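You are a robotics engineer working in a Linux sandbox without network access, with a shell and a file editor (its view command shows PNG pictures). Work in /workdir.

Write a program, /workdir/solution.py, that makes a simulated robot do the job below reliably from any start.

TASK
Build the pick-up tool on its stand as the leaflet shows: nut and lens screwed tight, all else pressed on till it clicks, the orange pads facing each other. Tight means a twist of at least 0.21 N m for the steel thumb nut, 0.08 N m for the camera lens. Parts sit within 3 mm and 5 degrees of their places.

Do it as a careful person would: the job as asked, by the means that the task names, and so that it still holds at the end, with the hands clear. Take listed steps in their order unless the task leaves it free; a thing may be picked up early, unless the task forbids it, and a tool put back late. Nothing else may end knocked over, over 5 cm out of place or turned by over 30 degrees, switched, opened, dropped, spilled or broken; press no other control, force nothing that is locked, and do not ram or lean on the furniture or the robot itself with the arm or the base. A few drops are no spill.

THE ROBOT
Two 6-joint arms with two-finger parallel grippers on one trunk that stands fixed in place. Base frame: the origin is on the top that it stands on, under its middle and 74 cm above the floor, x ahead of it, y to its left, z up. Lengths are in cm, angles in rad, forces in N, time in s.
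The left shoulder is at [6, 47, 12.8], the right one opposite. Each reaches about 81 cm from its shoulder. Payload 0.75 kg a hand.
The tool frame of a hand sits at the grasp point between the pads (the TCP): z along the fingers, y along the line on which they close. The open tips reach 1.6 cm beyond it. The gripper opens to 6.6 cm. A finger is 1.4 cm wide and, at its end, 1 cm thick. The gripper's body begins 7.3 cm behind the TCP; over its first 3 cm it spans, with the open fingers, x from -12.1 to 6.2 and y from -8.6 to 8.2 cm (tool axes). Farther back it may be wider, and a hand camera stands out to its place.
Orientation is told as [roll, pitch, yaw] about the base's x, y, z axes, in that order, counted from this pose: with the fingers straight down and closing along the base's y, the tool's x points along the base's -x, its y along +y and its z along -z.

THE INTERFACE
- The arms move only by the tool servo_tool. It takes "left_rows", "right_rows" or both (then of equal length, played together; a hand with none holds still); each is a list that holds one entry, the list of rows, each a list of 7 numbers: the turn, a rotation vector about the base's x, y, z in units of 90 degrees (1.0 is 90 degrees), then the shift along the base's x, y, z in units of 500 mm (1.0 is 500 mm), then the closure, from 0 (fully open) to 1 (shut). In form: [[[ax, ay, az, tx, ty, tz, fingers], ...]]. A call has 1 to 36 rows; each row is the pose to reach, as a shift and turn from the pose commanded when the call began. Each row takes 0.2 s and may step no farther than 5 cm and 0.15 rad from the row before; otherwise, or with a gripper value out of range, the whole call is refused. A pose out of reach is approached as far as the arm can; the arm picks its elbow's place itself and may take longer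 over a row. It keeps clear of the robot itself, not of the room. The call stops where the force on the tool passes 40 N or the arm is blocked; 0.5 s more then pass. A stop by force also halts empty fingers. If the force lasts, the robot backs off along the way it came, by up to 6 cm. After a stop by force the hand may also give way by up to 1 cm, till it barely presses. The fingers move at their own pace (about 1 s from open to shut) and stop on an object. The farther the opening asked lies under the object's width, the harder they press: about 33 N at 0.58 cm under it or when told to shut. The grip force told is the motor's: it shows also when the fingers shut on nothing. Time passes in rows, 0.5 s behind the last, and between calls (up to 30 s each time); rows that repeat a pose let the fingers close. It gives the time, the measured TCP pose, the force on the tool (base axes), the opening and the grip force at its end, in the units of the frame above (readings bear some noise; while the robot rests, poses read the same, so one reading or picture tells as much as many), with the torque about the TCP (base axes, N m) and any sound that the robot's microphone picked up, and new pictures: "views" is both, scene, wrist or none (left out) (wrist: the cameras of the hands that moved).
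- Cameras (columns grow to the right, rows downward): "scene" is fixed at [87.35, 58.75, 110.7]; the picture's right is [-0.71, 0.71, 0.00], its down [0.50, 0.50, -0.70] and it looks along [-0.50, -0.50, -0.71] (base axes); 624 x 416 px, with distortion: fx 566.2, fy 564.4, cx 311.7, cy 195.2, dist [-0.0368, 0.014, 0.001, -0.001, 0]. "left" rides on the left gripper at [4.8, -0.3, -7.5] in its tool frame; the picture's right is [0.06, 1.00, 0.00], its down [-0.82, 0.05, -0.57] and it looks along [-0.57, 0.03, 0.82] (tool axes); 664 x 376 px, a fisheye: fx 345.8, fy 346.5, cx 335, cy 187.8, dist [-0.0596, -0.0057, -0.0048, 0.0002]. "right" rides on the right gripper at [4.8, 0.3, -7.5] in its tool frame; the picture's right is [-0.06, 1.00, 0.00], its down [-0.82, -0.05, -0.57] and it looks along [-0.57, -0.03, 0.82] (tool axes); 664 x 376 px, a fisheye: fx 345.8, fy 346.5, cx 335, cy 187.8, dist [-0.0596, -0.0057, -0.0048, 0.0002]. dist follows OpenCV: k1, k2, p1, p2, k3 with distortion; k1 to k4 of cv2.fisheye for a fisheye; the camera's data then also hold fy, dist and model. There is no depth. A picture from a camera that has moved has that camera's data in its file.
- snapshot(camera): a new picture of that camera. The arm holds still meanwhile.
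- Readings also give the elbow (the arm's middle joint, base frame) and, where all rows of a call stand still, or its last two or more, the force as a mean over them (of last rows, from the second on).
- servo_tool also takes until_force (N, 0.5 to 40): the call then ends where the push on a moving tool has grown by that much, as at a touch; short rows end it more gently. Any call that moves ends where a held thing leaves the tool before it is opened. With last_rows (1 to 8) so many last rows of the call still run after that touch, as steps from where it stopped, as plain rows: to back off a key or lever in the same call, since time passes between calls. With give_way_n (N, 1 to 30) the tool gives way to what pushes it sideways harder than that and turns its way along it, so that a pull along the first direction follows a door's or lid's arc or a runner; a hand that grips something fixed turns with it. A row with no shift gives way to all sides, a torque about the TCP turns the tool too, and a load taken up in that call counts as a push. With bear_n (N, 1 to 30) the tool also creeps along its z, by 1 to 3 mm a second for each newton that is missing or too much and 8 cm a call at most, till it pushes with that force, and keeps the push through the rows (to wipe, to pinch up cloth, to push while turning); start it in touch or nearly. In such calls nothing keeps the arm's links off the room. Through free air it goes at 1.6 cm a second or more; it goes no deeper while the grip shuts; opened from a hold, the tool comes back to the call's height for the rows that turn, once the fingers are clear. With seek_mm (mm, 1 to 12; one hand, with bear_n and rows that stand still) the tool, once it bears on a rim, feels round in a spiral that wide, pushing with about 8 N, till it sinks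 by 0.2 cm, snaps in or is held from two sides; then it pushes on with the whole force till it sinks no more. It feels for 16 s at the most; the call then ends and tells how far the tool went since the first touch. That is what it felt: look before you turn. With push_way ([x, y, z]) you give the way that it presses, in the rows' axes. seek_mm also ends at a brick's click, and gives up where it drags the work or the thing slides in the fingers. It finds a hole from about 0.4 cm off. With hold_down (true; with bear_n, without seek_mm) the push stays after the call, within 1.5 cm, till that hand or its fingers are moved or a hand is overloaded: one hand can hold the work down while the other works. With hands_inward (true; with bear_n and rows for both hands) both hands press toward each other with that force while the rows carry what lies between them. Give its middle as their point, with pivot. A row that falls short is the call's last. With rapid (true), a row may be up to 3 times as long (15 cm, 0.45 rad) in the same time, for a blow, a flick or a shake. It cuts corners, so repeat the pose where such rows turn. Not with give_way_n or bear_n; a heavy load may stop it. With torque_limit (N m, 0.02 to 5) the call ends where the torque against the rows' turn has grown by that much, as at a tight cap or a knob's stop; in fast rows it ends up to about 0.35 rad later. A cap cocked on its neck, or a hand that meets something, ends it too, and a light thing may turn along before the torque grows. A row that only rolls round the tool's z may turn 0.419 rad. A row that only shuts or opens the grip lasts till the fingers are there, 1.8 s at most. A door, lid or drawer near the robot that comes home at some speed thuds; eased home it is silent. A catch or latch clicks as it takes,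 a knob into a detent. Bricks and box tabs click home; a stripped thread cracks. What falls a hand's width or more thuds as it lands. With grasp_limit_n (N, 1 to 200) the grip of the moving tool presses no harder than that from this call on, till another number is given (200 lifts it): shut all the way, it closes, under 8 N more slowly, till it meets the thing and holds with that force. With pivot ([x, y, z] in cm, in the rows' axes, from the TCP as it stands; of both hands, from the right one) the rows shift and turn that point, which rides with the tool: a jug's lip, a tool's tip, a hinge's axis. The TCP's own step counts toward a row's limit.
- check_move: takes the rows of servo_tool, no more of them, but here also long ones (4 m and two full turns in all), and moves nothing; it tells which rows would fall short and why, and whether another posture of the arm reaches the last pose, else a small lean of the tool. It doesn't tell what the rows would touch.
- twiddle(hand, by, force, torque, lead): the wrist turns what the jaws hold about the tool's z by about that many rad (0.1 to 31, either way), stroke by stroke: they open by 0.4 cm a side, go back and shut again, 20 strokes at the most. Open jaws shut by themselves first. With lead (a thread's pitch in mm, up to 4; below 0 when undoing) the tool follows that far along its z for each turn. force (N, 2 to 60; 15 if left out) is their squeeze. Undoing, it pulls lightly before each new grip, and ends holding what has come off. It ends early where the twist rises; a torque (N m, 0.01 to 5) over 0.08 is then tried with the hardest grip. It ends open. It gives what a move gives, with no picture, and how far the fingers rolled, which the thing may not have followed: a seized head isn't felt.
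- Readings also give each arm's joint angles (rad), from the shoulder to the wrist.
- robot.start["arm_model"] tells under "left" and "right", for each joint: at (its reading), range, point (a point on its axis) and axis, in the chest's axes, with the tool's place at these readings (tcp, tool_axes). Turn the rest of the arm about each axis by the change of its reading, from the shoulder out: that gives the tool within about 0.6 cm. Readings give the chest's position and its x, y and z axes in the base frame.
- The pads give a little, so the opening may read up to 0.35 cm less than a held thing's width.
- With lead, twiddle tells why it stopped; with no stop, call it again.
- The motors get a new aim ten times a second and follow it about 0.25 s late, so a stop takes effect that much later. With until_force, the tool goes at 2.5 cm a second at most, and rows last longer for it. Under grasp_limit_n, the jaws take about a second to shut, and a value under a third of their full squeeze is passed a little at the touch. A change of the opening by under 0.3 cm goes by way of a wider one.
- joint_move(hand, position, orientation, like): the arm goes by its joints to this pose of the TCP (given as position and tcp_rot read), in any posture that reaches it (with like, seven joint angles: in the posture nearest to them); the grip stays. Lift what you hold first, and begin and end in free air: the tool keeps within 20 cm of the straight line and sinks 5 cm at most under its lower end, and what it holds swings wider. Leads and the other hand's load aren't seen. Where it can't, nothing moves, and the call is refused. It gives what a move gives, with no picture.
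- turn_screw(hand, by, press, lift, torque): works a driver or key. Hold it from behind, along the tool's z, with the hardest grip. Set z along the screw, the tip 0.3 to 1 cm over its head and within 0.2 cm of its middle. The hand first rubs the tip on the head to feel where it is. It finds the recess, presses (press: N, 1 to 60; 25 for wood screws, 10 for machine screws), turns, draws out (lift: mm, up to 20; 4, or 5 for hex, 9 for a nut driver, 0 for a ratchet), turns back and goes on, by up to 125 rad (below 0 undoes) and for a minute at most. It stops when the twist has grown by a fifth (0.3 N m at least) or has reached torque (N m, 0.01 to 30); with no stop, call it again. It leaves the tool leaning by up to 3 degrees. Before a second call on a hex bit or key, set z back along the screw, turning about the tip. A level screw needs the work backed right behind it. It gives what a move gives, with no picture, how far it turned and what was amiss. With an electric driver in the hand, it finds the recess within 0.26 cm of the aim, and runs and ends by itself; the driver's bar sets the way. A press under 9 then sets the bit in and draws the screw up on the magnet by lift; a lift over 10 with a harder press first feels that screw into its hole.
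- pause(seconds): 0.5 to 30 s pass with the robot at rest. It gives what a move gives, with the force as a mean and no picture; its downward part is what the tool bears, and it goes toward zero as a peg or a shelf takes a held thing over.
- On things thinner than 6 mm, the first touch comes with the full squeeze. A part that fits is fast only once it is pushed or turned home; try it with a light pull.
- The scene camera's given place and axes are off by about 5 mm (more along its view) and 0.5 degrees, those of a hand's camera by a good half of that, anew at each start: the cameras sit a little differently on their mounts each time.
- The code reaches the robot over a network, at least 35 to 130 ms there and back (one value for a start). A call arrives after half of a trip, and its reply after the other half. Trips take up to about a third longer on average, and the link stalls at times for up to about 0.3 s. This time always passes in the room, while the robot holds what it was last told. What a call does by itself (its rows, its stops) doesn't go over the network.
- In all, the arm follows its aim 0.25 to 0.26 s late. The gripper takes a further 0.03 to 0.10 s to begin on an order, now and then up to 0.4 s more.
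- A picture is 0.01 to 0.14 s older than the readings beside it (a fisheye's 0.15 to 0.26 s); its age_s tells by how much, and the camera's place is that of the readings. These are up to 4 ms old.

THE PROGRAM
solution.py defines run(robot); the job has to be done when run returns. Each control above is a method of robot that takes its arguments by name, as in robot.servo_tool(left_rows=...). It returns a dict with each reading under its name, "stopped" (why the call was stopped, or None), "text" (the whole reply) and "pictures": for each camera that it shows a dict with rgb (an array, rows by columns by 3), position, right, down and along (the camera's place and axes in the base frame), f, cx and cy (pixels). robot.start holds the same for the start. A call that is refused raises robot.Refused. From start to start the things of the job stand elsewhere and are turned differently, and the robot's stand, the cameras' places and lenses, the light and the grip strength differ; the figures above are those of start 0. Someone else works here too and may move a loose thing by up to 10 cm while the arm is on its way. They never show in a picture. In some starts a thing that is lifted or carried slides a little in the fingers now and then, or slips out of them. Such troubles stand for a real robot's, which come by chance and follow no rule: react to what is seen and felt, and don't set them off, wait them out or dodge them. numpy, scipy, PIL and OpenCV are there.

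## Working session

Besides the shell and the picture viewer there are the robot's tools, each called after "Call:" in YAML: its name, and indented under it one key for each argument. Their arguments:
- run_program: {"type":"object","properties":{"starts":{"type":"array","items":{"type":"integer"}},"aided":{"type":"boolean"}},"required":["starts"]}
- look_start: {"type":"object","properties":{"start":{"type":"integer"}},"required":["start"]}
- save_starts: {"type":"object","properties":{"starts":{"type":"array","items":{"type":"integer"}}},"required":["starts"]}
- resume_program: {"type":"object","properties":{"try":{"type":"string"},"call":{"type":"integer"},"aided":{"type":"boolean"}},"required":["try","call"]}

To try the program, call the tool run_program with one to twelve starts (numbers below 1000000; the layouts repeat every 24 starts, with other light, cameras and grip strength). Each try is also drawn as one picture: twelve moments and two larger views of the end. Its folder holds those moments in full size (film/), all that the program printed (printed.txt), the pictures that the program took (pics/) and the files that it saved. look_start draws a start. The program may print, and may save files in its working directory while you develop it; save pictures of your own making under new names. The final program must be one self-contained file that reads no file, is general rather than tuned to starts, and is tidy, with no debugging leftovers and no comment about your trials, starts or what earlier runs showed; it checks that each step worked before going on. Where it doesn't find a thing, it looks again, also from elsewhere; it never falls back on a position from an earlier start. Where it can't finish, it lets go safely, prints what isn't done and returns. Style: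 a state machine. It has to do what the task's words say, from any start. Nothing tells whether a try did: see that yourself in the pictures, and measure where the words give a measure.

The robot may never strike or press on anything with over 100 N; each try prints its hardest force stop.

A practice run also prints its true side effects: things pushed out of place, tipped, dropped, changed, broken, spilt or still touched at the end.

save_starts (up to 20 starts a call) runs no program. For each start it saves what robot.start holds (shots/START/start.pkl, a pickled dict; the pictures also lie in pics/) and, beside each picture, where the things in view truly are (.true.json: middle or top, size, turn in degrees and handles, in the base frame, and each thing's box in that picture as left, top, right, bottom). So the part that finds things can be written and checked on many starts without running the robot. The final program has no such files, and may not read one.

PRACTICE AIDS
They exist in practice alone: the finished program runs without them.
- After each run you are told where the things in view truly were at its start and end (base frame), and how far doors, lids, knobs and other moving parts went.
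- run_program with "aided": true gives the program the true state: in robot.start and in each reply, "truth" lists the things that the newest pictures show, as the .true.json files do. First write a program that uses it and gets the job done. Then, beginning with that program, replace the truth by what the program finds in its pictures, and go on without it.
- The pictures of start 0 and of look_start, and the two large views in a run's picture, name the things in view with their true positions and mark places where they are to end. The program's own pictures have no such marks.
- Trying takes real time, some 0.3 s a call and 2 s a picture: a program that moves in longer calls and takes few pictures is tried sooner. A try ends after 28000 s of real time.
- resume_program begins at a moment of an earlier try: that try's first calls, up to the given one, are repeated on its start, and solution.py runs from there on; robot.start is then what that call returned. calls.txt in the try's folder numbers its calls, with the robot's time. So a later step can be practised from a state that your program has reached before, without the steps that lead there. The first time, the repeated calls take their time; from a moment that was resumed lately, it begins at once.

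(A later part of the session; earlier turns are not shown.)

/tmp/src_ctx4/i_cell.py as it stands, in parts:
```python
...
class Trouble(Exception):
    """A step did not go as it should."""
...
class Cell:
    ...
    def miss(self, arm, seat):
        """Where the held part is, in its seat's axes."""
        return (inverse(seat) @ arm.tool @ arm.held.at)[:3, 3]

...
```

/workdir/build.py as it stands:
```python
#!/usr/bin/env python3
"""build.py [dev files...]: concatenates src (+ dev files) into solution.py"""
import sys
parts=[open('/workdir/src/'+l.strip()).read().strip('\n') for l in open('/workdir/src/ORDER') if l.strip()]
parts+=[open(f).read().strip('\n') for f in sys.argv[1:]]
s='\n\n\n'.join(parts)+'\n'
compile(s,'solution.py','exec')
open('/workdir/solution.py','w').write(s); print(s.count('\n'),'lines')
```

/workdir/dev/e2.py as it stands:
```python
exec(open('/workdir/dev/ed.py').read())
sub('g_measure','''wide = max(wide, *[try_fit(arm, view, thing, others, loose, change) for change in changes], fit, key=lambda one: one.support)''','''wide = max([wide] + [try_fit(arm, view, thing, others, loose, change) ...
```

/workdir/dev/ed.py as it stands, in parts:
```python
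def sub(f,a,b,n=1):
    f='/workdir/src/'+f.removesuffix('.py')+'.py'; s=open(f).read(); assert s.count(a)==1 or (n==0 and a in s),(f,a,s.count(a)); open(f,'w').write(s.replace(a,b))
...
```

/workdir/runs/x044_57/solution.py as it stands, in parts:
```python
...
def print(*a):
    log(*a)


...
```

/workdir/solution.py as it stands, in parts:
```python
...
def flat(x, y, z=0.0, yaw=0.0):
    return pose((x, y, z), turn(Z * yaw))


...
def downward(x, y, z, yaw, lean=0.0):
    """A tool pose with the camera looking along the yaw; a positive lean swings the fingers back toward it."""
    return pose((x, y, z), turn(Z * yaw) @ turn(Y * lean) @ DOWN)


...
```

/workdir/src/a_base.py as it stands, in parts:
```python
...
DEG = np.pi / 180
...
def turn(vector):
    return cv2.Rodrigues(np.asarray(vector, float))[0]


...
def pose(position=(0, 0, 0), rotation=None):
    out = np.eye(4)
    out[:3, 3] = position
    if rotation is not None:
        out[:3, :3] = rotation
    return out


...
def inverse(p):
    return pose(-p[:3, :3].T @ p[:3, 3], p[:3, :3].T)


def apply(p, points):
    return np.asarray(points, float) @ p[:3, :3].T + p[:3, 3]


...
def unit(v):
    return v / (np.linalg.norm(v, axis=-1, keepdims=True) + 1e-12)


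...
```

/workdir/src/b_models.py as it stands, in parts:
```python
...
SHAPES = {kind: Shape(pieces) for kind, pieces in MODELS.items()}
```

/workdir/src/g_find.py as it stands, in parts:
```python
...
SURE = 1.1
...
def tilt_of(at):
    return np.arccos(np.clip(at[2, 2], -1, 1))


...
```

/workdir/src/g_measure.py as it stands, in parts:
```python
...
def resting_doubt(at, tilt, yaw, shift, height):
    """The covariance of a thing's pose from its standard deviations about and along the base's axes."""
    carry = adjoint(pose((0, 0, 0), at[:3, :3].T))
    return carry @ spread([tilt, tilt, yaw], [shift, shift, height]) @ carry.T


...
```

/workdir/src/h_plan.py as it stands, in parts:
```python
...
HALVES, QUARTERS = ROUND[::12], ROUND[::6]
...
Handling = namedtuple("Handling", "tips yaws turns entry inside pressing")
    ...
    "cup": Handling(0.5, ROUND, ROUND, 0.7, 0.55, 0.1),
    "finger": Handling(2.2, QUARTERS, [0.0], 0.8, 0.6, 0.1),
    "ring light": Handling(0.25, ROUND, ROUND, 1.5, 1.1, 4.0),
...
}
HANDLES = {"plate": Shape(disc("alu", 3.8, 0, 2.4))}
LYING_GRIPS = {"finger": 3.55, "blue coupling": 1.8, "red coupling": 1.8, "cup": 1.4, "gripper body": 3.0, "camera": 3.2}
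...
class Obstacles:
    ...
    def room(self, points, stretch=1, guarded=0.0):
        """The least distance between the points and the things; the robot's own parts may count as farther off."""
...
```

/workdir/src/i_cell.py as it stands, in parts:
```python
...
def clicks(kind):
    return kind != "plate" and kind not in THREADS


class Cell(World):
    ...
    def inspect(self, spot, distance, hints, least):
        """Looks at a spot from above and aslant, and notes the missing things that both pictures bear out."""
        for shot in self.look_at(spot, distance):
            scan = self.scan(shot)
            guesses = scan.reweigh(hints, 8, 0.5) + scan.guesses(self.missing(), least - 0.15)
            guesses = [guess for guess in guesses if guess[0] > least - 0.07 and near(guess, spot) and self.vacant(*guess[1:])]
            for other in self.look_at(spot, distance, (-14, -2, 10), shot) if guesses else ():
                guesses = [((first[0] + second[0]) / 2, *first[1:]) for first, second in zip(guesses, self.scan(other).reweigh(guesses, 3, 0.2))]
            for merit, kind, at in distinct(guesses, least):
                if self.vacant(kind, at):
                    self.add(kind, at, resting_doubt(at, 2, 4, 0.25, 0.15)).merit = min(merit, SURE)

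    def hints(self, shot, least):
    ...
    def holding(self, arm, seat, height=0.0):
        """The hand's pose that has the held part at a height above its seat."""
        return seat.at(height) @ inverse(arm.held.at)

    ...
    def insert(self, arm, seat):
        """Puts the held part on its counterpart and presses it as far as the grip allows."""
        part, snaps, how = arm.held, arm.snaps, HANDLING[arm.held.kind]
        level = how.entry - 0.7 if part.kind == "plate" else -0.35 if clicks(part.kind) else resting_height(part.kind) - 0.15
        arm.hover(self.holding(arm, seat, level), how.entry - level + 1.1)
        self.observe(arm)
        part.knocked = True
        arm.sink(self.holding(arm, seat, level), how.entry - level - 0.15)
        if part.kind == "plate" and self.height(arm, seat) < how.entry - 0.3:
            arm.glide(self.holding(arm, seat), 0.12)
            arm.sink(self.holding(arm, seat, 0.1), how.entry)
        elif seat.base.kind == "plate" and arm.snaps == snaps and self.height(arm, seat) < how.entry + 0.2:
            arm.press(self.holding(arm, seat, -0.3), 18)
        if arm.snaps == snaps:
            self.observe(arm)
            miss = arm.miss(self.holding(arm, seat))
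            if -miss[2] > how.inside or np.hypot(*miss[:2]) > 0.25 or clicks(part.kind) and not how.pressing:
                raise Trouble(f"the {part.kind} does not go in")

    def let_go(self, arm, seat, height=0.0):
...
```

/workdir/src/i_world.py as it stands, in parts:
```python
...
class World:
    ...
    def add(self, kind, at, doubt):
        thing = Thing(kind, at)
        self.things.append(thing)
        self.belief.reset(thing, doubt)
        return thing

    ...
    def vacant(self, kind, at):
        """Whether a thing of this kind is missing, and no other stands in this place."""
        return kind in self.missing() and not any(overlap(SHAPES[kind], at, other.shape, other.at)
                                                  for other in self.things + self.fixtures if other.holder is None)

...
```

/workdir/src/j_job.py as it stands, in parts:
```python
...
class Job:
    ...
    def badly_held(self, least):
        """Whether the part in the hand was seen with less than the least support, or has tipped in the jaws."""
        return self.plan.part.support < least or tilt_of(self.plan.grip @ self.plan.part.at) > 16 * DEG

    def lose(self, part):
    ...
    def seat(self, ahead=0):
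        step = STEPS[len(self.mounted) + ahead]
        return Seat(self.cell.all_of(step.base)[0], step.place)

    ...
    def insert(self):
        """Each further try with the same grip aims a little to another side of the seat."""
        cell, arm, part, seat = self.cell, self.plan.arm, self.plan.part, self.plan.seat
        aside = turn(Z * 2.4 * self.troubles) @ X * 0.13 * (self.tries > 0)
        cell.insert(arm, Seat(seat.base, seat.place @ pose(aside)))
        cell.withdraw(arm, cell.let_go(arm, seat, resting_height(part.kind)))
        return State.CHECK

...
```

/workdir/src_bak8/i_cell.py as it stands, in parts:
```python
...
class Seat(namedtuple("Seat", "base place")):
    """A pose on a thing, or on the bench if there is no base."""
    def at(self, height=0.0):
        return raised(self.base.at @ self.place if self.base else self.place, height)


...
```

```bash
cd /workdir && cat src/f_arm.py && cat src/a_base.py | sed -n 1,95p
```

```text
# ----------------------------------------------------------------------------------------
# An arm: readings, its camera, and motion in spite of soft joints
# ----------------------------------------------------------------------------------------

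FULL_OPENING = 6.6
TIP = 1.5
MOST_ROWS = 36


class Trouble(Exception):
    """A step did not go as it should."""


class Arm:
    DEAD_BAND = np.array([5, 10, 4.5, 3, 2.5, 5]) * 1e-3
    STIFFNESS = np.array([85, 265, 227, 48, 42, 10.4])
    OFFSETS = np.array([1.5, 1.5, 1.5, 1.5, 1.5, 4.0]) * DEG
    WOBBLE = np.array([0.06, 0.08, 0.08, 0.15, 0.15, 0.2]) * DEG

    def __init__(self, robot, side, belief):
        self.robot, self.side, self.belief = robot, side, belief
        self.sign = 1 if side == "left" else -1
        self.shoulder = np.array([6.0, 47.0 * self.sign, 12.8])
        self.lens = Lens(robot.start["pictures"][side])
        axes = np.array([[0.06 * self.sign, 0.998, 0], [-0.817, 0.049 * self.sign, -0.575],
                         [-0.574, 0.034 * self.sign, 0.818]]).T
        self.mount = pose((4.75, -0.29 * self.sign, -7.55), Rotation.from_matrix(axes).as_matrix())
        self.offsets, self.wobble, self.lead, self.sag = np.zeros((4, 6))
        self.closure, self.q, self.held, self.width = 0.0, None, None, 0.0
        self.snaps, self.pops, self.ways_back = 0, 0, []
        belief.reset(self, block_diag(np.diag(self.OFFSETS ** 2), np.diag(self.WOBBLE ** 2), spread(0.3, 0.25)))
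        self.take(robot.start)
        self.aim = joints_for(self.shoulder, pose(robot.start[side + "_position"], DOWN))
        self.free = True

    def correct(self, change):
        self.offsets = self.offsets + change[:6]
        self.wobble = self.wobble + change[6:12]
        self.mount = moved(self.mount, change[12:])

    def take(self, reply):
        """Notes the readings; the farther the joints have moved, the less is known of their wobble."""
        side = self.side
        rotation = Rotation.from_euler("xyz", reply[side + "_tcp_rot"]).as_matrix() @ DOWN
        q = joints_for(self.shoulder, pose(reply[side + "_position"], rotation))
        if self.q is not None:
            way = np.abs(q - self.q)
            kept = np.exp(-way / 0.15 - way.max() / 0.6)
            self.wobble = self.wobble * kept
            noise = np.r_[np.ones(6) * way.max() * (0.015 * DEG) ** 2, (1 - kept ** 2) * self.WOBBLE ** 2, np.zeros(6)]
            self.belief.evolve(self, np.r_[np.ones(6), kept, np.ones(6)], np.diag(noise))
        self.q, self.reply = q, reply
        self.opening = reply[side + "_gripper_width"]
        return reply

    def distrust(self):
        """Allows that the hand may be some millimetres from where it is believed to be."""
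        self.belief.evolve(self, np.ones(18), np.diag(np.r_[np.zeros(6), 3 * self.WOBBLE, np.zeros(6)] ** 2))

    @property
    def tool(self):
        return self.tool_at(self.q)

    def tool_at(self, q):
        return chain(self.shoulder, q + self.offsets + self.wobble)[0]

    def joints(self, tool):
        """The readings at which the tool truly has this pose."""
        return joints_for(self.shoulder, tool) - self.offsets - self.wobble

    def joint_twists(self, frame):
        """How the tool moves with each joint, as twists in the axes of a frame."""
        _, points, axes = chain(self.shoulder, self.q + self.offsets + self.wobble)
        return adjoint(inverse(frame)) @ np.c_[axes, np.cross(points, axes)].T

    def sight(self, thing):
        """The thing's pose as the camera should see it, and how that depends on what the belief holds."""
        if thing.holder is self:
            seen_at, by_joints = inverse(self.mount) @ thing.at, np.zeros((6, 6))
        else:
            seen_at, by_joints = inverse(self.tool @ self.mount) @ thing.at, self.joint_twists(thing.at)
        return seen_at, {thing: np.eye(6), self: -np.hstack([by_joints, by_joints, adjoint(inverse(seen_at))])}

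    def look(self):
        """Takes a picture in a call that holds still, which unlike a snapshot also tells the sounds."""
        self.hold(1, views="wrist")
        return View(self.reply["pictures"][self.side], self.lens, self.mount, self.opening)

    def rows(self, path):
        start = chain(self.shoulder, self.aim)[0]
        rows, before = [], np.zeros(3)
        for q in path:
            tool = chain(self.shoulder, q)[0]
            vector = turn_vector(tool[:3, :3] @ start[:3, :3].T)
            before = min(vector, vector - 2 * np.pi * unit(vector), key=lambda v: np.linalg.norm(v - before))
            rows.append(np.r_[before / (np.pi / 2), (tool[:3, 3] - start[:3, 3]) / 50, self.closure].tolist())
        return {self.side + "_rows": [rows]}

    def paced(self, start, stops, share=1.0):
        """The stops, with as many rows between them as keep each step within a share of what a row may take."""
        path = []
        for end in stops:
            tools = [chain(self.shoulder, q)[0] for q in np.linspace(start, end, 2 + int(np.abs(end - start).max() / 0.2))]
            steps = np.array([twist_between(a, b) for a, b in zip(tools, tools[1:])])
            turning = 0.4 if np.abs(end - start)[:5].max() < 1e-9 else 0.14
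            longest = max(np.linalg.norm(steps[:, :3], axis=1).max() / turning, np.linalg.norm(steps[:, 3:], axis=1).max() / 4.6)
            path += list(np.linspace(start, end, 2 + int(len(steps) * longest / share))[1:])
            start = end
        return path

    def play(self, path, views="none", **options):
        """Moves the joints' aim along a path; true if it was run to its end."""
        path = self.paced(self.aim, path)
        for first in range(0, len(path), MOST_ROWS):
            part = path[first:first + MOST_ROWS]
            reply = self.take(self.robot.servo_tool(**self.rows(part), views=views, **options))
            stopped = bool(reply["stopped"]) or "out of reach" in reply["text"]
            self.aim, self.free = self.q if stopped else part[-1], False
            heard = reply.get("heard") or ""
            self.snaps, self.pops = self.snaps + heard.count("snap"), self.pops + heard.count("pop")
            if self.held and (self.opening < 0.55 * self.width or "left the tool" in (reply["stopped"] or "")):
                raise Trouble(f"the {self.part_with().kind} slipped out of the {self.side} hand")
            if stopped:
                return False
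        return True

    def part_with(self):
        """Notes that the hand no longer holds its part; gives the part."""
        part, self.held = self.held, None
        part.at, part.holder = self.tool @ part.at, None
        return part

    def aims(self, path):
        """The aims that take the joints along a path: ahead of them by their sag and their dead band."""
        if self.free:
            self.sag = self.aim - self.q - self.lead
        aims = []
        for before, q in zip([self.q] + path, path):
            self.lead = np.clip(self.lead + 3 * (q - before), -self.DEAD_BAND, self.DEAD_BAND)
            aims.append(q + self.lead + self.sag)
        return aims

    def follow(self, path, holds=1, **options):
        """Moves the joints along a path in free air; true if they got to its end."""
        aims = self.aims(path)
        self.free = self.play(aims + aims[-1:] * holds, **options)
        return self.free

    def load(self, force):
        """How far the aim must be from the joints for the hand to push with a force."""
        return force @ self.joint_twists(pose(self.tool[:3, 3]))[3:] / 100 / self.STIFFNESS

    def nudge(self, shift, yaw=0.0):
        """The joints' change for a short shift of the fingertips by the shoulder's lift and the wrist alone.

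        Unlike a straight move, it keeps its line even where a joint sticks or the hand is held up.
        """
        joints, change = [1, 3, 4, 5], np.zeros(6)
        twists = self.joint_twists(pose(apply(self.tool, Z * TIP)))
        change[joints] = np.linalg.solve(twists[2:, joints], np.r_[yaw, shift])
        return change

    def ramp(self, aim, rows, holds=1, **options):
        return self.play(list(np.linspace(self.aim, aim, rows + 1)[1:]) + [aim] * holds, **options)

    def roll(self, angle, rows=1, holds=0, **options):
        return self.ramp(self.aim + np.r_[np.zeros(5), angle], rows, holds, **options)

    def reset_aim(self):
        """Makes the aim known again by naming a pose outright."""
        goal = chain(self.shoulder, self.q + self.sag)[0]
        angles = Rotation.from_matrix(goal[:3, :3] @ DOWN).as_euler("xyz")
        aim = self.q + self.sag
        self.take(self.robot.joint_move(hand=self.side, position=goal[:3, 3].tolist(), orientation=angles.tolist(),
                                        like=list(self.reply[self.side + "_joint angles"])))
        self.aim, self.free = aim, False

    def line(self, goal, step, start=None):
        """Joint readings along a straight line to a pose."""
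        start = self.tool if start is None else start
        shift, turning = goal[:3, 3] - start[:3, 3], turn_vector(goal[:3, :3] @ start[:3, :3].T)
        n = int(max(np.linalg.norm(shift) / step, np.linalg.norm(turning) / 0.11)) + 1
        return [self.joints(pose(start[:3, 3] + shift * k / n, turn(turning * k / n) @ start[:3, :3]))
                for k in range(1, n + 1)]

    def glide(self, goal, step=3.0, **options):
        return self.follow(self.line(goal, step), **options)

    def can_follow(self, path, more=()):
        few = [path[k] for k in np.unique(np.linspace(0, len(path) - 1, 30).astype(int))] + list(more)
        try:
            return "every row is in reach" in self.robot.check_move(**self.rows(np.array(few) + self.sag))["text"]
        except self.robot.Refused:
            return False

    def hold(self, rows, **options):
        free = self.free
        done = self.play([self.aim] * rows, **options)
        self.free = free and done
        return done

    def grip(self, opening, **options):
        self.set_jaws(opening)
        return self.hold(1, **options)

    def set_jaws(self, opening):
        """Sets the opening that the next rows ask for."""
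        self.closure = float(np.clip(1 - opening / FULL_OPENING, 0, 1))

    # Moves near and in touch

    def reaching(self, point, tip=Z * TIP):
        """The hand's pose, shifted so that a point of it lies at a point of the room."""
        return pose(point - apply(self.tool, tip)) @ self.tool

    def miss(self, goal):
        """The shift that the fingertips, or the foot of what they hold, still lack to a pose."""
        foot = self.held.at[:3, 3] if self.held else Z * TIP
        return apply(goal, foot) - apply(self.tool, foot)

    def bears(self):
        """Whether the hand has come down on something."""
        return bool(self.reply["stopped"]) or self.reply[self.side + "_wrist_force"][2] > 10

    def hover(self, goal, height):
        """Goes to where the shoulder's lift alone will bring the hand down to a pose, and comes there from above."""
        high, low = (self.joints(goal) + self.nudge(Z * h) for h in (height + 1.5, height))
        rows = len(self.line(raised(goal, height + 1.5), 0.5))
        self.follow([*np.linspace(self.q, high, rows + 1)[1:], *np.linspace(high, low, 6)[1:]], holds=1)

    def steer(self, goal, drop, guided):
        """The joints' change that lets the hand down and halves its sideways miss; a guided hand is left some slack."""
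        aside, yaw = self.miss(goal)[:2], yaw_of(goal @ inverse(self.tool))
        aside = unit(aside) * max(0, np.linalg.norm(aside) - 0.1 * guided)
        return self.nudge(np.r_[aside / 2, -drop], np.sign(yaw) * max(0, abs(yaw) - 0.015 * guided) / 2)

    def sink(self, goal, guide=0.0, till_touch=False):
        """Lets the hand down in short steps; true if it got to a pose or something clicked.

        Below the height of the guide, what it holds is led by what it enters.
        """
        snaps, lowest, patience = self.snaps, -self.miss(goal)[2], 8
        while (height := -self.miss(goal)[2]) > 0.06 and self.snaps == snaps and not (till_touch and self.bears()):
            if height < lowest - 0.1:
                lowest, patience = height, max(patience, 5)
            if not patience or not self.ramp(self.aim + self.steer(goal, 0.2 * (patience > 2), height < guide), 2, 0):
                return False
            patience -= 1
        return True

    def rise(self, height):
        """Takes the fingertips straight off what they press on, without dragging it sideways."""
        self.ramp(self.aim + self.nudge(Z * height), int(height / 0.3), 0)

    def press(self, goal, most):
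        """Pushes down ever harder, with at most this force, till something clicks or the hand is at a pose."""
        rest, snaps, height, force = self.aim, self.snaps, -self.miss(goal)[2], 3
        while force <= most and height > 0 and self.snaps == snaps:
            if not self.ramp(rest + self.load(-Z * force), 2):
                break
            before, height = height, -self.miss(goal)[2]
            rest = rest + self.steer(goal, before - height, True)
            force += 3 * (before - height < 0.1)
        self.ramp(rest, 2, 0)
"""Builds the pick-up tool on its stand, part by part in the leaflet's order.

The hands' cameras survey the bench, and models of the things are fitted to the pictures. One filter holds the
things' poses together with the errors of the arms and cameras, so each picture near a part sharpens both.
A planner picks the hand and the grip for each part. The state machine at the end of the file picks it, puts it
on, presses it till it clicks or screws it tight, and checks it before going on to the next.
"""

from collections import namedtuple
from copy import copy
from enum import Enum
from functools import cache
from itertools import product

import cv2
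import numpy as np
from numpy.lib.stride_tricks import sliding_window_view
from scipy.linalg import block_diag
from scipy.ndimage import distance_transform_edt
from scipy.spatial.transform import Rotation

# ----------------------------------------------------------------------------------------
# Poses (4x4 matrices, cm) and twists (turn, shift)
# ----------------------------------------------------------------------------------------

DEG = np.pi / 180
X, Y, Z = np.eye(3)
DOWN = np.diag([-1.0, 1.0, -1.0])


def turn(vector):
    return cv2.Rodrigues(np.asarray(vector, float))[0]


def turn_vector(matrix):
    return Rotation.from_matrix(matrix).as_rotvec()


def pose(position=(0, 0, 0), rotation=None):
    out = np.eye(4)
    out[:3, 3] = position
    if rotation is not None:
        out[:3, :3] = rotation
    return out


def flat(x, y, z=0.0, yaw=0.0):
    return pose((x, y, z), turn(Z * yaw))


def inverse(p):
    return pose(-p[:3, :3].T @ p[:3, 3], p[:3, :3].T)


def apply(p, points):
    return np.asarray(points, float) @ p[:3, :3].T + p[:3, 3]


def moved(p, twist):
    """The pose after a twist given in its own axes."""
    return p @ pose(twist[3:], turn(twist[:3]))


def twist_between(a, b):
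    d = inverse(a) @ b
    return np.r_[turn_vector(d[:3, :3]), d[:3, 3]]


def adjoint(p):
    """Carries a twist from the axes of p into the axes that p is given in."""
    out = np.zeros((6, 6))
    out[:3, :3] = out[3:, 3:] = p[:3, :3]
    out[3:, :3] = np.cross(p[:3, 3], p[:3, :3].T).T
    return out


def yaw_of(p):
    return np.arctan2(p[1, 0], p[0, 0])


def wrap(angle, period=2 * np.pi):
    return (angle + period / 2) % period - period / 2


def unit(v):
    return v / (np.linalg.norm(v, axis=-1, keepdims=True) + 1e-12)


def spaced(start, end, pitch):
    return np.linspace(start, end, int(np.ceil((end - start) / pitch)) + 1)


def spread(turns_deg, shifts):
    """Covariance of a twist from its standard deviations."""
    return np.diag(np.r_[np.ones(3) * turns_deg * DEG, np.ones(3) * shifts] ** 2)
```

```bash
cd /workdir && cat src/g_find.py && grep -n "def tilt_of" -A6 src/*.py && grep -n "HELD_FIT\b" src/*.py | head -3
```

```text
# ----------------------------------------------------------------------------------------
# Finding things: painting the models and comparing them with a picture
# ----------------------------------------------------------------------------------------


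def tint(rgb):
    """Colours as their difference from the bench's, with hue counting for more than brightness."""
    def parts(c):
        total = c.sum(-1, keepdims=True) + 30
        return np.concatenate([0.4 * np.log(total), c @ np.array([[3, -1.5], [0, 3], [-3, -1.5]], c.dtype) / total], -1)
    difference = (parts(rgb) - parts(TABLE_COLOUR)).astype(np.float32)
    return difference / np.sqrt(1 + (difference ** 2).sum(-1, keepdims=True) / 0.8)


FACE_TINTS = tint(FACE_COLOURS)
SURE = 1.1


def paint(shape, at, camera, rays):
    """How far off each of the camera's rays meets the shape, and the tint that it has there."""
    back = inverse(at) @ camera
    reach, piece, _, light = shape.shade(back[:3, 3], rays.reshape(-1, 3) @ back[:3, :3].T, at[2, :3])
    tints = blend(FACE_TINTS[shape.material[piece]], light)
    return reach.reshape(rays.shape[:-1]), tints.reshape(rays.shape)


def symmetry(kind):
    """In how many turns about its axis a thing looks the same."""
    return len(HANDLING[kind].turns) if kind in HANDLING else 1 + (kind == "rest")


@cache
def resting_poses(kind):
    """The ways in which a thing can lie on the bench, turned every way that looks different; upright first."""
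    shape, turns = SHAPES[kind], symmetry(kind)
    middle, sides = shape.middle, shape.high - shape.low
    lying = [np.eye(3)] + [turn(X * np.pi)] * (kind in HANDLING and kind not in ("plate", "finger", "vacuum block"))
    for k in (0, 1)[:1 + (turns <= 2)] if kind in HANDLING and sides[2] > sides[0] / 2 else ():
        points = np.vstack([np.c_[a[:, k], b[:, 2]] for a in (shape.lows, shape.highs) for b in (shape.lows, shape.highs)])
        hull = cv2.approxPolyDP(cv2.convexHull((points - middle[[k, 2]]).astype(np.float32)), 0.04, True)[:, 0]
        for a, b in zip(hull, np.roll(hull, 1, 0)):
            along = unit(b - a)
            down = np.zeros(3)
            down[[k, 2]] = unit(a - along * (a @ along))
            steady = min(-a @ along, b @ along) > 0.08 * (a @ down[[k, 2]])
            if steady and abs(down[2]) < 0.9 and (turns == 1 or down[k] > 0):
                lying.append(Rotation.align_vectors([-Z], [down])[0].as_matrix())
    poses = []
    for rotation in lying:
        centre = rotation @ middle
        base = pose((-centre[0], -centre[1], -shape.lowest(rotation)), rotation)
        poses.append([flat(0, 0, 0, yaw) @ base for yaw in ROUND[:24 // turns if abs(rotation[2, 2]) > 0.9 else 24]])
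    return poses


def tilt_of(at):
    return np.arccos(np.clip(at[2, 2], -1, 1))


def overlap(shape, at, other, there):
    """Whether two things would stand in each other's place."""
    return any(a.distance(apply(inverse(p) @ q, [b.middle]))[0] < 0.3 * b.girth
               for a, p, b, q in ((shape, at, other, there), (other, there, shape, at)))


class Scan:
    """A view, and what of it the things that are known account for."""

    SIDE = 20

    def __init__(self, view, camera, surroundings):
        self.view, self.camera, self.surroundings = view, camera, surroundings
        self.tints = tint(view.image)
        self.backdrop = np.zeros_like(self.tints)
        self.depth = np.full(view.clear.shape, np.inf)
        self.known, self.blurred = [], {}
        rays = view.lens.grid_rays @ camera[:3, :3].T
        self.off_bench = surroundings.inland_at(camera[:3, 3] + rays * camera[2, 3] / np.maximum(-rays[..., 2:], 1e-3)) < 1

    def explain(self, shape, at):
        lens = self.view.lens
        points = apply(inverse(self.camera) @ at, shape.hull)
        pixels = lens.project(points[unit(points)[:, 2] > 0.3])
        if len(pixels):
            low, high = np.maximum(pixels.min(0) - 3, 0).astype(int), np.maximum(pixels.max(0) + 3, 0).astype(int)
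            window = np.s_[low[1]:high[1], low[0]:high[0]]
            reach, tints = paint(shape, at, self.camera, lens.grid_rays[window])
            self.backdrop[window] = np.where((reach < self.depth[window])[..., None], tints, self.backdrop[window])
            self.depth[window] = np.minimum(self.depth[window], reach)
        self.known.append((shape, at))
        self.blurred = {}

    def behind(self, pitch):
        """The backdrop for a thing with samples so many pixels apart; off the bench, the picture without such things."""
        image = np.where(self.view.clear[..., None], np.minimum(self.view.image, 255), TABLE_COLOUR).astype(np.uint8)
        coarse = cv2.medianBlur(cv2.resize(image, None, fx=0.5 / pitch, fy=0.5 / pitch, interpolation=cv2.INTER_AREA), 23)
        own = cv2.resize(tint(coarse.astype(np.float32)), image.shape[1::-1])
        return np.where((self.off_bench & np.isinf(self.depth))[..., None], own, self.backdrop)

    def layers(self, pitch, small):
        """The picture and the backdrop, as blurred as samples so many pixels apart need them."""
        level = round(2 * np.log2(max(pitch, 1)))
        if (level, small) not in self.blurred:
            clear, pitch = self.view.clear[..., None].astype(np.float32), 2 ** (level / 2)
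            layers = ((self.tints, np.sqrt(0.49 * pitch ** 2 - 0.4)), (self.behind(pitch) if small else self.backdrop, np.hypot(0.7 * pitch, 0.6)))
            self.blurred[level, small] = [cv2.GaussianBlur(layer * clear, (0, 0), width) for layer, width in layers]
        return self.blurred[level, small]

    def blobs(self):
        """Pixels where something stands out from the backdrop on all sides, each with its rough radius."""
        energies = [np.clip(np.linalg.norm(np.subtract(*self.layers(*how)), axis=2) / 0.3 - 0.3, 0, 1) for how in ((1, False), (1.4, True))]
        layers = np.dstack([*energies, self.view.clear.astype(np.float32)])
        for level in range(1, 6):
            layers = cv2.pyrDown(layers)
            smooth = cv2.GaussianBlur(layers, (0, 0), 2.2, borderType=cv2.BORDER_CONSTANT)
            for kind, where in enumerate([1, self.off_bench[::2 ** level, ::2 ** level]][:1 + (level < 3)]):
                energy = (smooth[..., kind] + 0.02) / (smooth[..., 2] + 0.05)
                xx, xy, yy = (cv2.Sobel(energy, -1, 2 - k, k) / 4 for k in range(3))
                response = (-(xx + yy) / 2 - np.hypot((xx - yy) / 2, xy)) * (smooth[..., 2] > 0.5) * where
                for row, column in np.argwhere((response >= cv2.dilate(response, np.ones((5, 5)))) & (response > 0.015)):
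                    yield np.array([column, row]) * 2.0 ** level, 3.3 * 2 ** level

    def place(self, pixel, height):
        """Where a thing stands whose middle, so high above its foot, is seen at a pixel."""
        eye, ray = self.camera[:3, 3], self.camera[:3, :3] @ self.view.lens.rays(pixel)
        spot = eye + ray * (height - eye[2]) / min(ray[2], -1e-3)
        floor = max([0] + [40 - shape.cast(apply(inverse(at), (*spot[:2], 40)), -at[2:3, :3])[0][0] for shape, at in self.known
                           if shape.high[2] < 9])
        return np.r_[(eye + ray * (floor + height - eye[2]) / min(ray[2], -1e-3))[:2], floor]

    def match(self, shape, poses, reach=0):
        """Of some poses about one spot, slid over the picture: the best likeness (1 at most), its pose, the slide."""
        lens, back = self.view.lens, inverse(self.camera)
        pixels = lens.project(np.vstack([apply(back @ at, shape.corners) for at in poses]))
        middle, size = (pixels.max(0) + pixels.min(0)) / 2, np.ptp(pixels, axis=0)
        pitch = max(np.sqrt(size.prod()) / self.SIDE, 0.7)
        counts = np.minimum(size / pitch / 2 + 4, 40).astype(int)
        wide = middle + pitch * np.dstack(np.meshgrid(*(np.arange(-n - reach, n + reach + 1) for n in counts)))
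        grid = wide[reach:len(wide) - reach, reach:wide.shape[1] - reach]
        seen, backdrop = (sample(layer, wide) for layer in self.layers(pitch, shape.girth < 5))
        clear = sample(self.view.clear, wide, cv2.INTER_NEAREST).astype(np.float32)[..., None]
        rays, excess = lens.rays(grid), (seen - backdrop) * clear
        hidden = sample(np.minimum(self.depth, 1e3).astype(np.float32), grid, cv2.INTER_NEAREST)

        def dot(a, b):
            return np.einsum("ijk,ijk->ij", a, b)[..., None]

        picture = np.dstack([excess, backdrop * clear, dot(excess, backdrop), dot(backdrop, backdrop) * clear, dot(excess, excess), clear,
                             clear * np.clip(2 - dot(excess, excess) / 0.04, 0, 1)])
        picture = sliding_window_view(picture.transpose(2, 0, 1).copy(), grid.shape[:2], (1, 2)).reshape(11, -1, grid[..., 0].size)
        best = (0.0, poses[0], np.zeros(2))
        for at in poses:
            depth, tints = paint(shape, at, self.camera, rays)
            solid = (depth < hidden + 0.5).astype(np.float32)
            cover = cv2.GaussianBlur(solid, (0, 0), 0.8).ravel()
            colour = cv2.GaussianBlur(tints * solid[..., None], (0, 0), 0.8).reshape(-1, 3).T
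            around = cv2.dilate(solid, cv2.getStructuringElement(cv2.MORPH_ELLIPSE, (7, 7))).ravel()
            agreement = sum(picture[k] @ colour[k] for k in range(3)) - picture[6] @ cover
            expected = (picture[9] @ (colour ** 2).sum(0) + picture[7] @ cover ** 2
                        - 2 * sum(picture[3 + k] @ (colour[k] * cover) for k in range(3)))
            shown = picture[9] @ around / (around.sum() + 1e-6)
            border = around * (cover < 0.02)
            clean = picture[10] @ border / (picture[9] @ border + 0.05 * border.sum() + 1e-6)
            likeness = (2 * agreement / (expected + picture[8] @ around + 1e-3)
                        * np.clip(2.5 * shown - 0.9, 0, 1) * np.minimum(0.5 + 0.7 * clean, 1))
            k = likeness.argmax()
            if likeness[k] > best[0]:
                best = (likeness[k], at, (np.array(divmod(k, 2 * reach + 1)[::-1]) - reach) * pitch)
        return best

    def settle(self, shape, poses, pixel, reach):
        """The best likeness, and its pose, of a thing that rests in one of these ways near a pixel."""
        spot = self.place(pixel, apply(poses[0], shape.middle)[2])
        likeness, at, slide = self.match(shape, [pose(spot) @ p for p in poses], reach)
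        return likeness, pose(-spot) @ at, pixel + slide

    def candidates(self, kinds, upright=True):
        """Likeness, kind and pose for all that the blobs might be, the likeliest first."""
        found = []
        for pixel, radius in self.blobs():
            ray = self.camera[:3, :3] @ self.view.lens.rays(pixel)
            inland = self.surroundings.inland_at(self.place(pixel, 1.5))
            for kind in (kind for kind in kinds if ray[2] < -0.55 and inland > -SHAPES[kind].radius):
                shape = SHAPES[kind]
                size = shape.girth * self.view.lens.focal[0] * -ray[2] / max(self.camera[2, 3] - shape.middle[2], 3)
                for poses in resting_poses(kind)[:1 if upright else None] if 0.5 < size / radius < 1.7 else ():
                    likeness, at, centre = self.settle(shape, poses[::3], pixel, 5)
                    for step in (15 * DEG, 5 * DEG)[:1 + (len(poses) > 1)]:
                        if likeness > 0.45:
                            turns = [flat(0, 0, 0, k * step) @ at for k in (0, -1, 1)[:len(poses)]]
                            likeness, at, centre = self.settle(shape, turns, centre, 2)
                    if likeness > 0.55:
                        found.append((likeness, kind, pose(self.place(centre, apply(at, shape.middle)[2])) @ at))
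        return sorted(found, key=lambda entry: -entry[0])

    def weigh(self, shape, at, doubt):
        """How well a thing near this pose accounts for the picture's colours and edges, and its refined pose."""
        hiders = [(other, inverse(self.camera) @ there) for other, there in self.known
                  if np.linalg.norm((there - at)[:2, 3]) < other.radius + shape.radius + 6]
        best = (0.0, at)
        for search in (0, 12):
            fit = Fit(self.view, shape, inverse(self.camera) @ best[1], doubt, search, hiders, at[2, 3] < 2.5, up=at[2, :3])
            refined = self.camera @ fit.seen_at
            best = max(best, (self.match(shape, [refined])[0] + 0.5 * fit.support, refined), key=lambda entry: entry[0])
            if not 0.9 < best[0] < 1.2 or shape.girth < 2:
                break
        return best

    def guesses(self, kinds, least, calibrated=True):
        """Merit, kind and pose for what the picture may show; before the arm is calibrated, of upright things only."""
        weighed = []
        for likeness, kind, at in self.candidates(kinds, not calibrated):
            shape = SHAPES[kind]
            if likeness > least - 0.38 and not any(merit > likeness + 0.4 and overlap(shape, at, SHAPES[other], there)
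                                                   for merit, other, there in weighed):
                middle = pose(apply(at, shape.middle))
                for angle in {"finger": QUARTERS, "plate": HALVES, "stand": HALVES}.get(kind, [0]):
                    turned = middle @ flat(0, 0, 0, angle) @ inverse(middle) @ at
                    merit, refined = self.weigh(shape, turned, resting_doubt(turned, 1.5, 8, 0.5, 0.2 if calibrated else 0.6))
                    weighed.append((merit, kind, refined))
        return [guess for guess in weighed if guess[0] > least]

    def reweigh(self, guesses, yaw, shift):
        """Guesses made from another picture, with their merit and pose in this one."""
        weighed = [self.weigh(SHAPES[kind], at, resting_doubt(at, 1.5, yaw, shift, 0.15)) for _, kind, at in guesses]
        return [(merit, kind, at) for (_, kind, _), (merit, at) in zip(guesses, weighed)]


def near(guess, spot):
    _, kind, at = guess
    return np.linalg.norm((apply(at, SHAPES[kind].middle) - spot)[:2]) < 2.5


def distinct(guesses, least):
    """The best guess for each place, the clearest first; a thing is less likely to be found upside down."""
    kept = []
    for merit, kind, at in sorted(guesses, key=lambda guess: 0.03 * (guess[2][2, 2] < -0.8) - guess[0]):
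        if merit > least and not any(overlap(SHAPES[kind], at, SHAPES[other], there) for _, other, there in kept):
            kept.append((merit, kind, at))
    return kept
src/g_find.py:56:def tilt_of(at):
src/g_find.py-57-    return np.arccos(np.clip(at[2, 2], -1, 1))
src/g_find.py-58-
src/g_find.py-59-
src/g_find.py-60-def overlap(shape, at, other, there):
src/g_find.py-61-    """Whether two things would stand in each other's place."""
src/g_find.py-62-    return any(a.distance(apply(inverse(p) @ q, [b.middle]))[0] < 0.3 * b.girth
src/g_measure.py:76:GOOD_FIT, HELD_FIT = 0.45, 0.33
src/g_measure.py:114:    good, margin = (HELD_FIT, 0.02 if thing.knocked else 0.08) if thing.holder else (GOOD_FIT, 0.04)
src/j_job.py:177:        if self.badly_held(HELD_FIT - 0.08):
```

```bash
cd /workdir && cp -r src src_bak18 && cat > /tmp/e1.py <<'EOF'
exec(open('/workdir/dev/ed.py').read())
sub('src/i_cell.py', '''            miss = arm.miss(self.holding(arm, seat))
            if -miss[2] > how.inside or np.hypot(*miss[:2]) > 0.25 or clicks(part.kind) and not how.pressing:
                raise Trouble(f"the {part.kind} does not go in")
''', '''            miss, tilt = arm.miss(self.holding(arm, seat)), tilt_of(inverse(seat.at()) @ arm.tool @ part.at)
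            if -miss[2] > how.inside or np.hypot(*miss[:2]) > 0.25 or tilt > 8 * DEG or clicks(part.kind) and not how.pressing:
                raise Trouble(f"the {part.kind} does not go in")
''')
sub('src/h_plan.py', '"finger": Handling(2.2, QUARTERS, [0.0], 0.8, 0.6, 0.1),', '"finger": Handling(2.2, QUARTERS, [0.0], 0.8, 0.3, 0.1),')
sub('src/h_plan.py', '''HANDLES = {"plate"''', '''SHORTFALL = {"finger": 0.08}  # how far short of its aim, as the hand's camera looks, a slender part comes down
HANDLES = {"plate"''')
sub('src/j_job.py', '''        aside = turn(Z * 2.4 * self.troubles) @ X * 0.13 * (self.tries > 0)
        cell.insert(arm, Seat(seat.base, seat.place @ pose(aside)))
''', '''        onward = -unit((inverse(seat.at()) @ arm.tool)[:3, 0] * (1, 1, 0)) * SHORTFALL.get(part.kind, 0)
        aside = turn(Z * 2.4 * self.troubles) @ X * 0.13 * (self.tries > 0)
        cell.insert(arm, Seat(seat.base, seat.place @ pose(onward + aside)))
''')
sub('src/j_job.py', '''        """Whether the part in the hand was seen with less than the least support, or has tipped in the jaws."""
        return self.plan.part.support < least or tilt_of(self.plan.grip @ self.plan.part.at) > 16 * DEG
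''', '''        """Whether the part in the hand was seen with less than the least support, or has tipped or slid up in the jaws."""
        shifted = self.plan.grip @ self.plan.part.at
        return self.plan.part.support < least or tilt_of(shifted) > 16 * DEG or shifted[2, 3] > 1.3
''')
sub('src/i_cell.py', '''        """Looks at a spot from above and aslant, and notes the missing things that both pictures bear out."""
''', '''        """Looks at a spot from above and aslant, and notes the missing things that both pictures bear out.

        A faint likeness of a fallen part does not count at the edge of something unknown.
        """
''')
sub('src/i_cell.py', '''                if self.vacant(kind, at):
                    self.add(kind, at, resting_doubt(at, 2, 4, 0.25, 0.15)).merit = min(merit, SURE)
''', '''                doubtful = merit < SURE and tilt_of(at) > 1 and self.surroundings.room(apply(at, SHAPES[kind].hull)) < 1.5
                if self.vacant(kind, at) and not doubtful:
                    self.add(kind, at, resting_doubt(at, 2, 4, 0.25, 0.15)).merit = min(merit, SURE)
''')
EOF
cat dev/ed.py; python3 /tmp/e1.py && diff -r src src_bak18; grep -n "class Seat" -A14 src/*.py
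```

```text
def sub(f,a,b,n=1):
    f='/workdir/src/'+f.removesuffix('.py')+'.py'; s=open(f).read(); assert s.count(a)==1 or (n==0 and a in s),(f,a,s.count(a)); open(f,'w').write(s.replace(a,b))
def span(f,a,b,new):
    """replace from the start of a up to (not including) b; b=None: to the end"""
    f='/workdir/src/'+f.removesuffix('.py')+'.py'; s=open(f).read(); assert s.count(a)==1,(f,a,s.count(a)); i=s.index(a); j=len(s) if b is None else s.index(b,i); open(f,'w').write(s[:i]+new+s[j:])
src/i_plan.py:6:class Seat(namedtuple("Seat", "base place")):
src/i_plan.py-7-    """A pose on a thing, or on the bench if there is no base."""
src/i_plan.py-8-
src/i_plan.py-9-    def at(self, height=0.0):
src/i_plan.py-10-        return raised(self.base.at @ self.place if self.base else self.place, height)
src/i_plan.py-11-
src/i_plan.py-12-    def turned(self, angle):
src/i_plan.py-13-        return Seat(self.base, self.place @ flat(0, 0, 0, angle))
src/i_plan.py-14-
src/i_plan.py-15-
src/i_plan.py-16-Plan = namedtuple("Plan", "cost arm part grip width seat")
src/i_plan.py-17-LEANS = (0, -12, 12, -24, 24, -36)
src/i_plan.py-18-DUCKING_LEANS = (-48, -52, -56, -60)
src/i_plan.py-19-STEEP_LEANS = (28, 32, 36, *DUCKING_LEANS)
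src/i_plan.py-20-NARROW = ("vacuum block", "gripper body", "finger")Traceback (most recent call last):
  File "/tmp/e1.py", line 2, in <module>
    sub('src/i_cell.py', '''            miss = arm.miss(self.holding(arm, seat))
    ~~~^^^^^^^^^^^^^^^^^^^^^^^^^^^^^^^^^^^^^^^^^^^^^^^^^^^^^^^^^^^^^^^^^^^^^^^^^
                if -miss[2] > how.inside or np.hypot(*miss[:2]) > 0.25 or clicks(part.kind) and not how.pressing:
                ^^^^^^^^^^^^^^^^^^^^^^^^^^^^^^^^^^^^^^^^^^^^^^^^^^^^^^^^^^^^^^^^^^^^^^^^^^^^^^^^^^^^^^^^^^^^^^^^^
    ...<3 lines>...
                    raise Trouble(f"the {part.kind} does not go in")
                    ^^^^^^^^^^^^^^^^^^^^^^^^^^^^^^^^^^^^^^^^^^^^^^^^
    ''')
    ^^^^
  File "<string>", line 2, in sub
FileNotFoundError: [Errno 2] No such file or directory: '/workdir/src/src/i_cell.py'
```

```bash
cd /workdir && sed -i "s#'src/\([a-z_]*\).py'#'\1'#" /tmp/e1.py && python3 /tmp/e1.py && diff -r src src_bak18; python3 build.py && python3 -c "
import ast,sys
s=open('solution.py').read(); ast.parse(s); print(len(s.splitlines()), max(map(len,s.splitlines())))
import solution as S, numpy as np
tool=S.downward(0,0,10,0.3); seat=S.flat(0,0,0,1.0)
on=-S.unit((S.inverse(seat)@tool)[:3,0]*(1,1,0))
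print(seat[:3,:3]@on, np.cos(.3),np.sin(.3))
"
```

```text
diff -r src/h_plan.py src_bak18/h_plan.py
24c24
<     "finger": Handling(2.2, QUARTERS, [0.0], 0.8, 0.3, 0.1),
---
>     "finger": Handling(2.2, QUARTERS, [0.0], 0.8, 0.6, 0.1),
28d27
< SHORTFALL = {"finger": 0.08}  # how far short of its aim, as the hand's camera looks, a slender part comes down
diff -r src/i_cell.py src_bak18/i_cell.py
109,112c109
<         """Looks at a spot from above and aslant, and notes the missing things that both pictures bear out.
< 
<         A faint likeness of a fallen part does not count at the edge of something unknown.
<         """
---
>         """Looks at a spot from above and aslant, and notes the missing things that both pictures bear out."""
120,121c117
<                 doubtful = merit < SURE and tilt_of(at) > 1 and self.surroundings.room(apply(at, SHAPES[kind].hull)) < 1.5
<                 if self.vacant(kind, at) and not doubtful:
---
>                 if self.vacant(kind, at):
259,260c255,256
<             miss, tilt = arm.miss(self.holding(arm, seat)), tilt_of(inverse(seat.at()) @ arm.tool @ part.at)
<             if -miss[2] > how.inside or np.hypot(*miss[:2]) > 0.25 or tilt > 8 * DEG or clicks(part.kind) and not how.pressing:
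---
>             miss = arm.miss(self.holding(arm, seat))
>             if -miss[2] > how.inside or np.hypot(*miss[:2]) > 0.25 or clicks(part.kind) and not how.pressing:
diff -r src/j_job.py src_bak18/j_job.py
64,66c64,65
<         """Whether the part in the hand was seen with less than the least support, or has tipped or slid up in the jaws."""
<         shifted = self.plan.grip @ self.plan.part.at
<         return self.plan.part.support < least or tilt_of(shifted) > 16 * DEG or shifted[2, 3] > 1.3
---
>         """Whether the part in the hand was seen with less than the least support, or has tipped in the jaws."""
>         return self.plan.part.support < least or tilt_of(self.plan.grip @ self.plan.part.at) > 16 * DEG
185d183
<         onward = -unit((inverse(seat.at()) @ arm.tool)[:3, 0] * (1, 1, 0)) * SHORTFALL.get(part.kind, 0)
187c185
<         cell.insert(arm, Seat(seat.base, seat.place @ pose(onward + aside)))
---
>         cell.insert(arm, Seat(seat.base, seat.place @ pose(aside)))
2510 lines
2510 147
[0.95533649 0.29552021 0.        ] 0.955336489125606 0.29552020666133955
```

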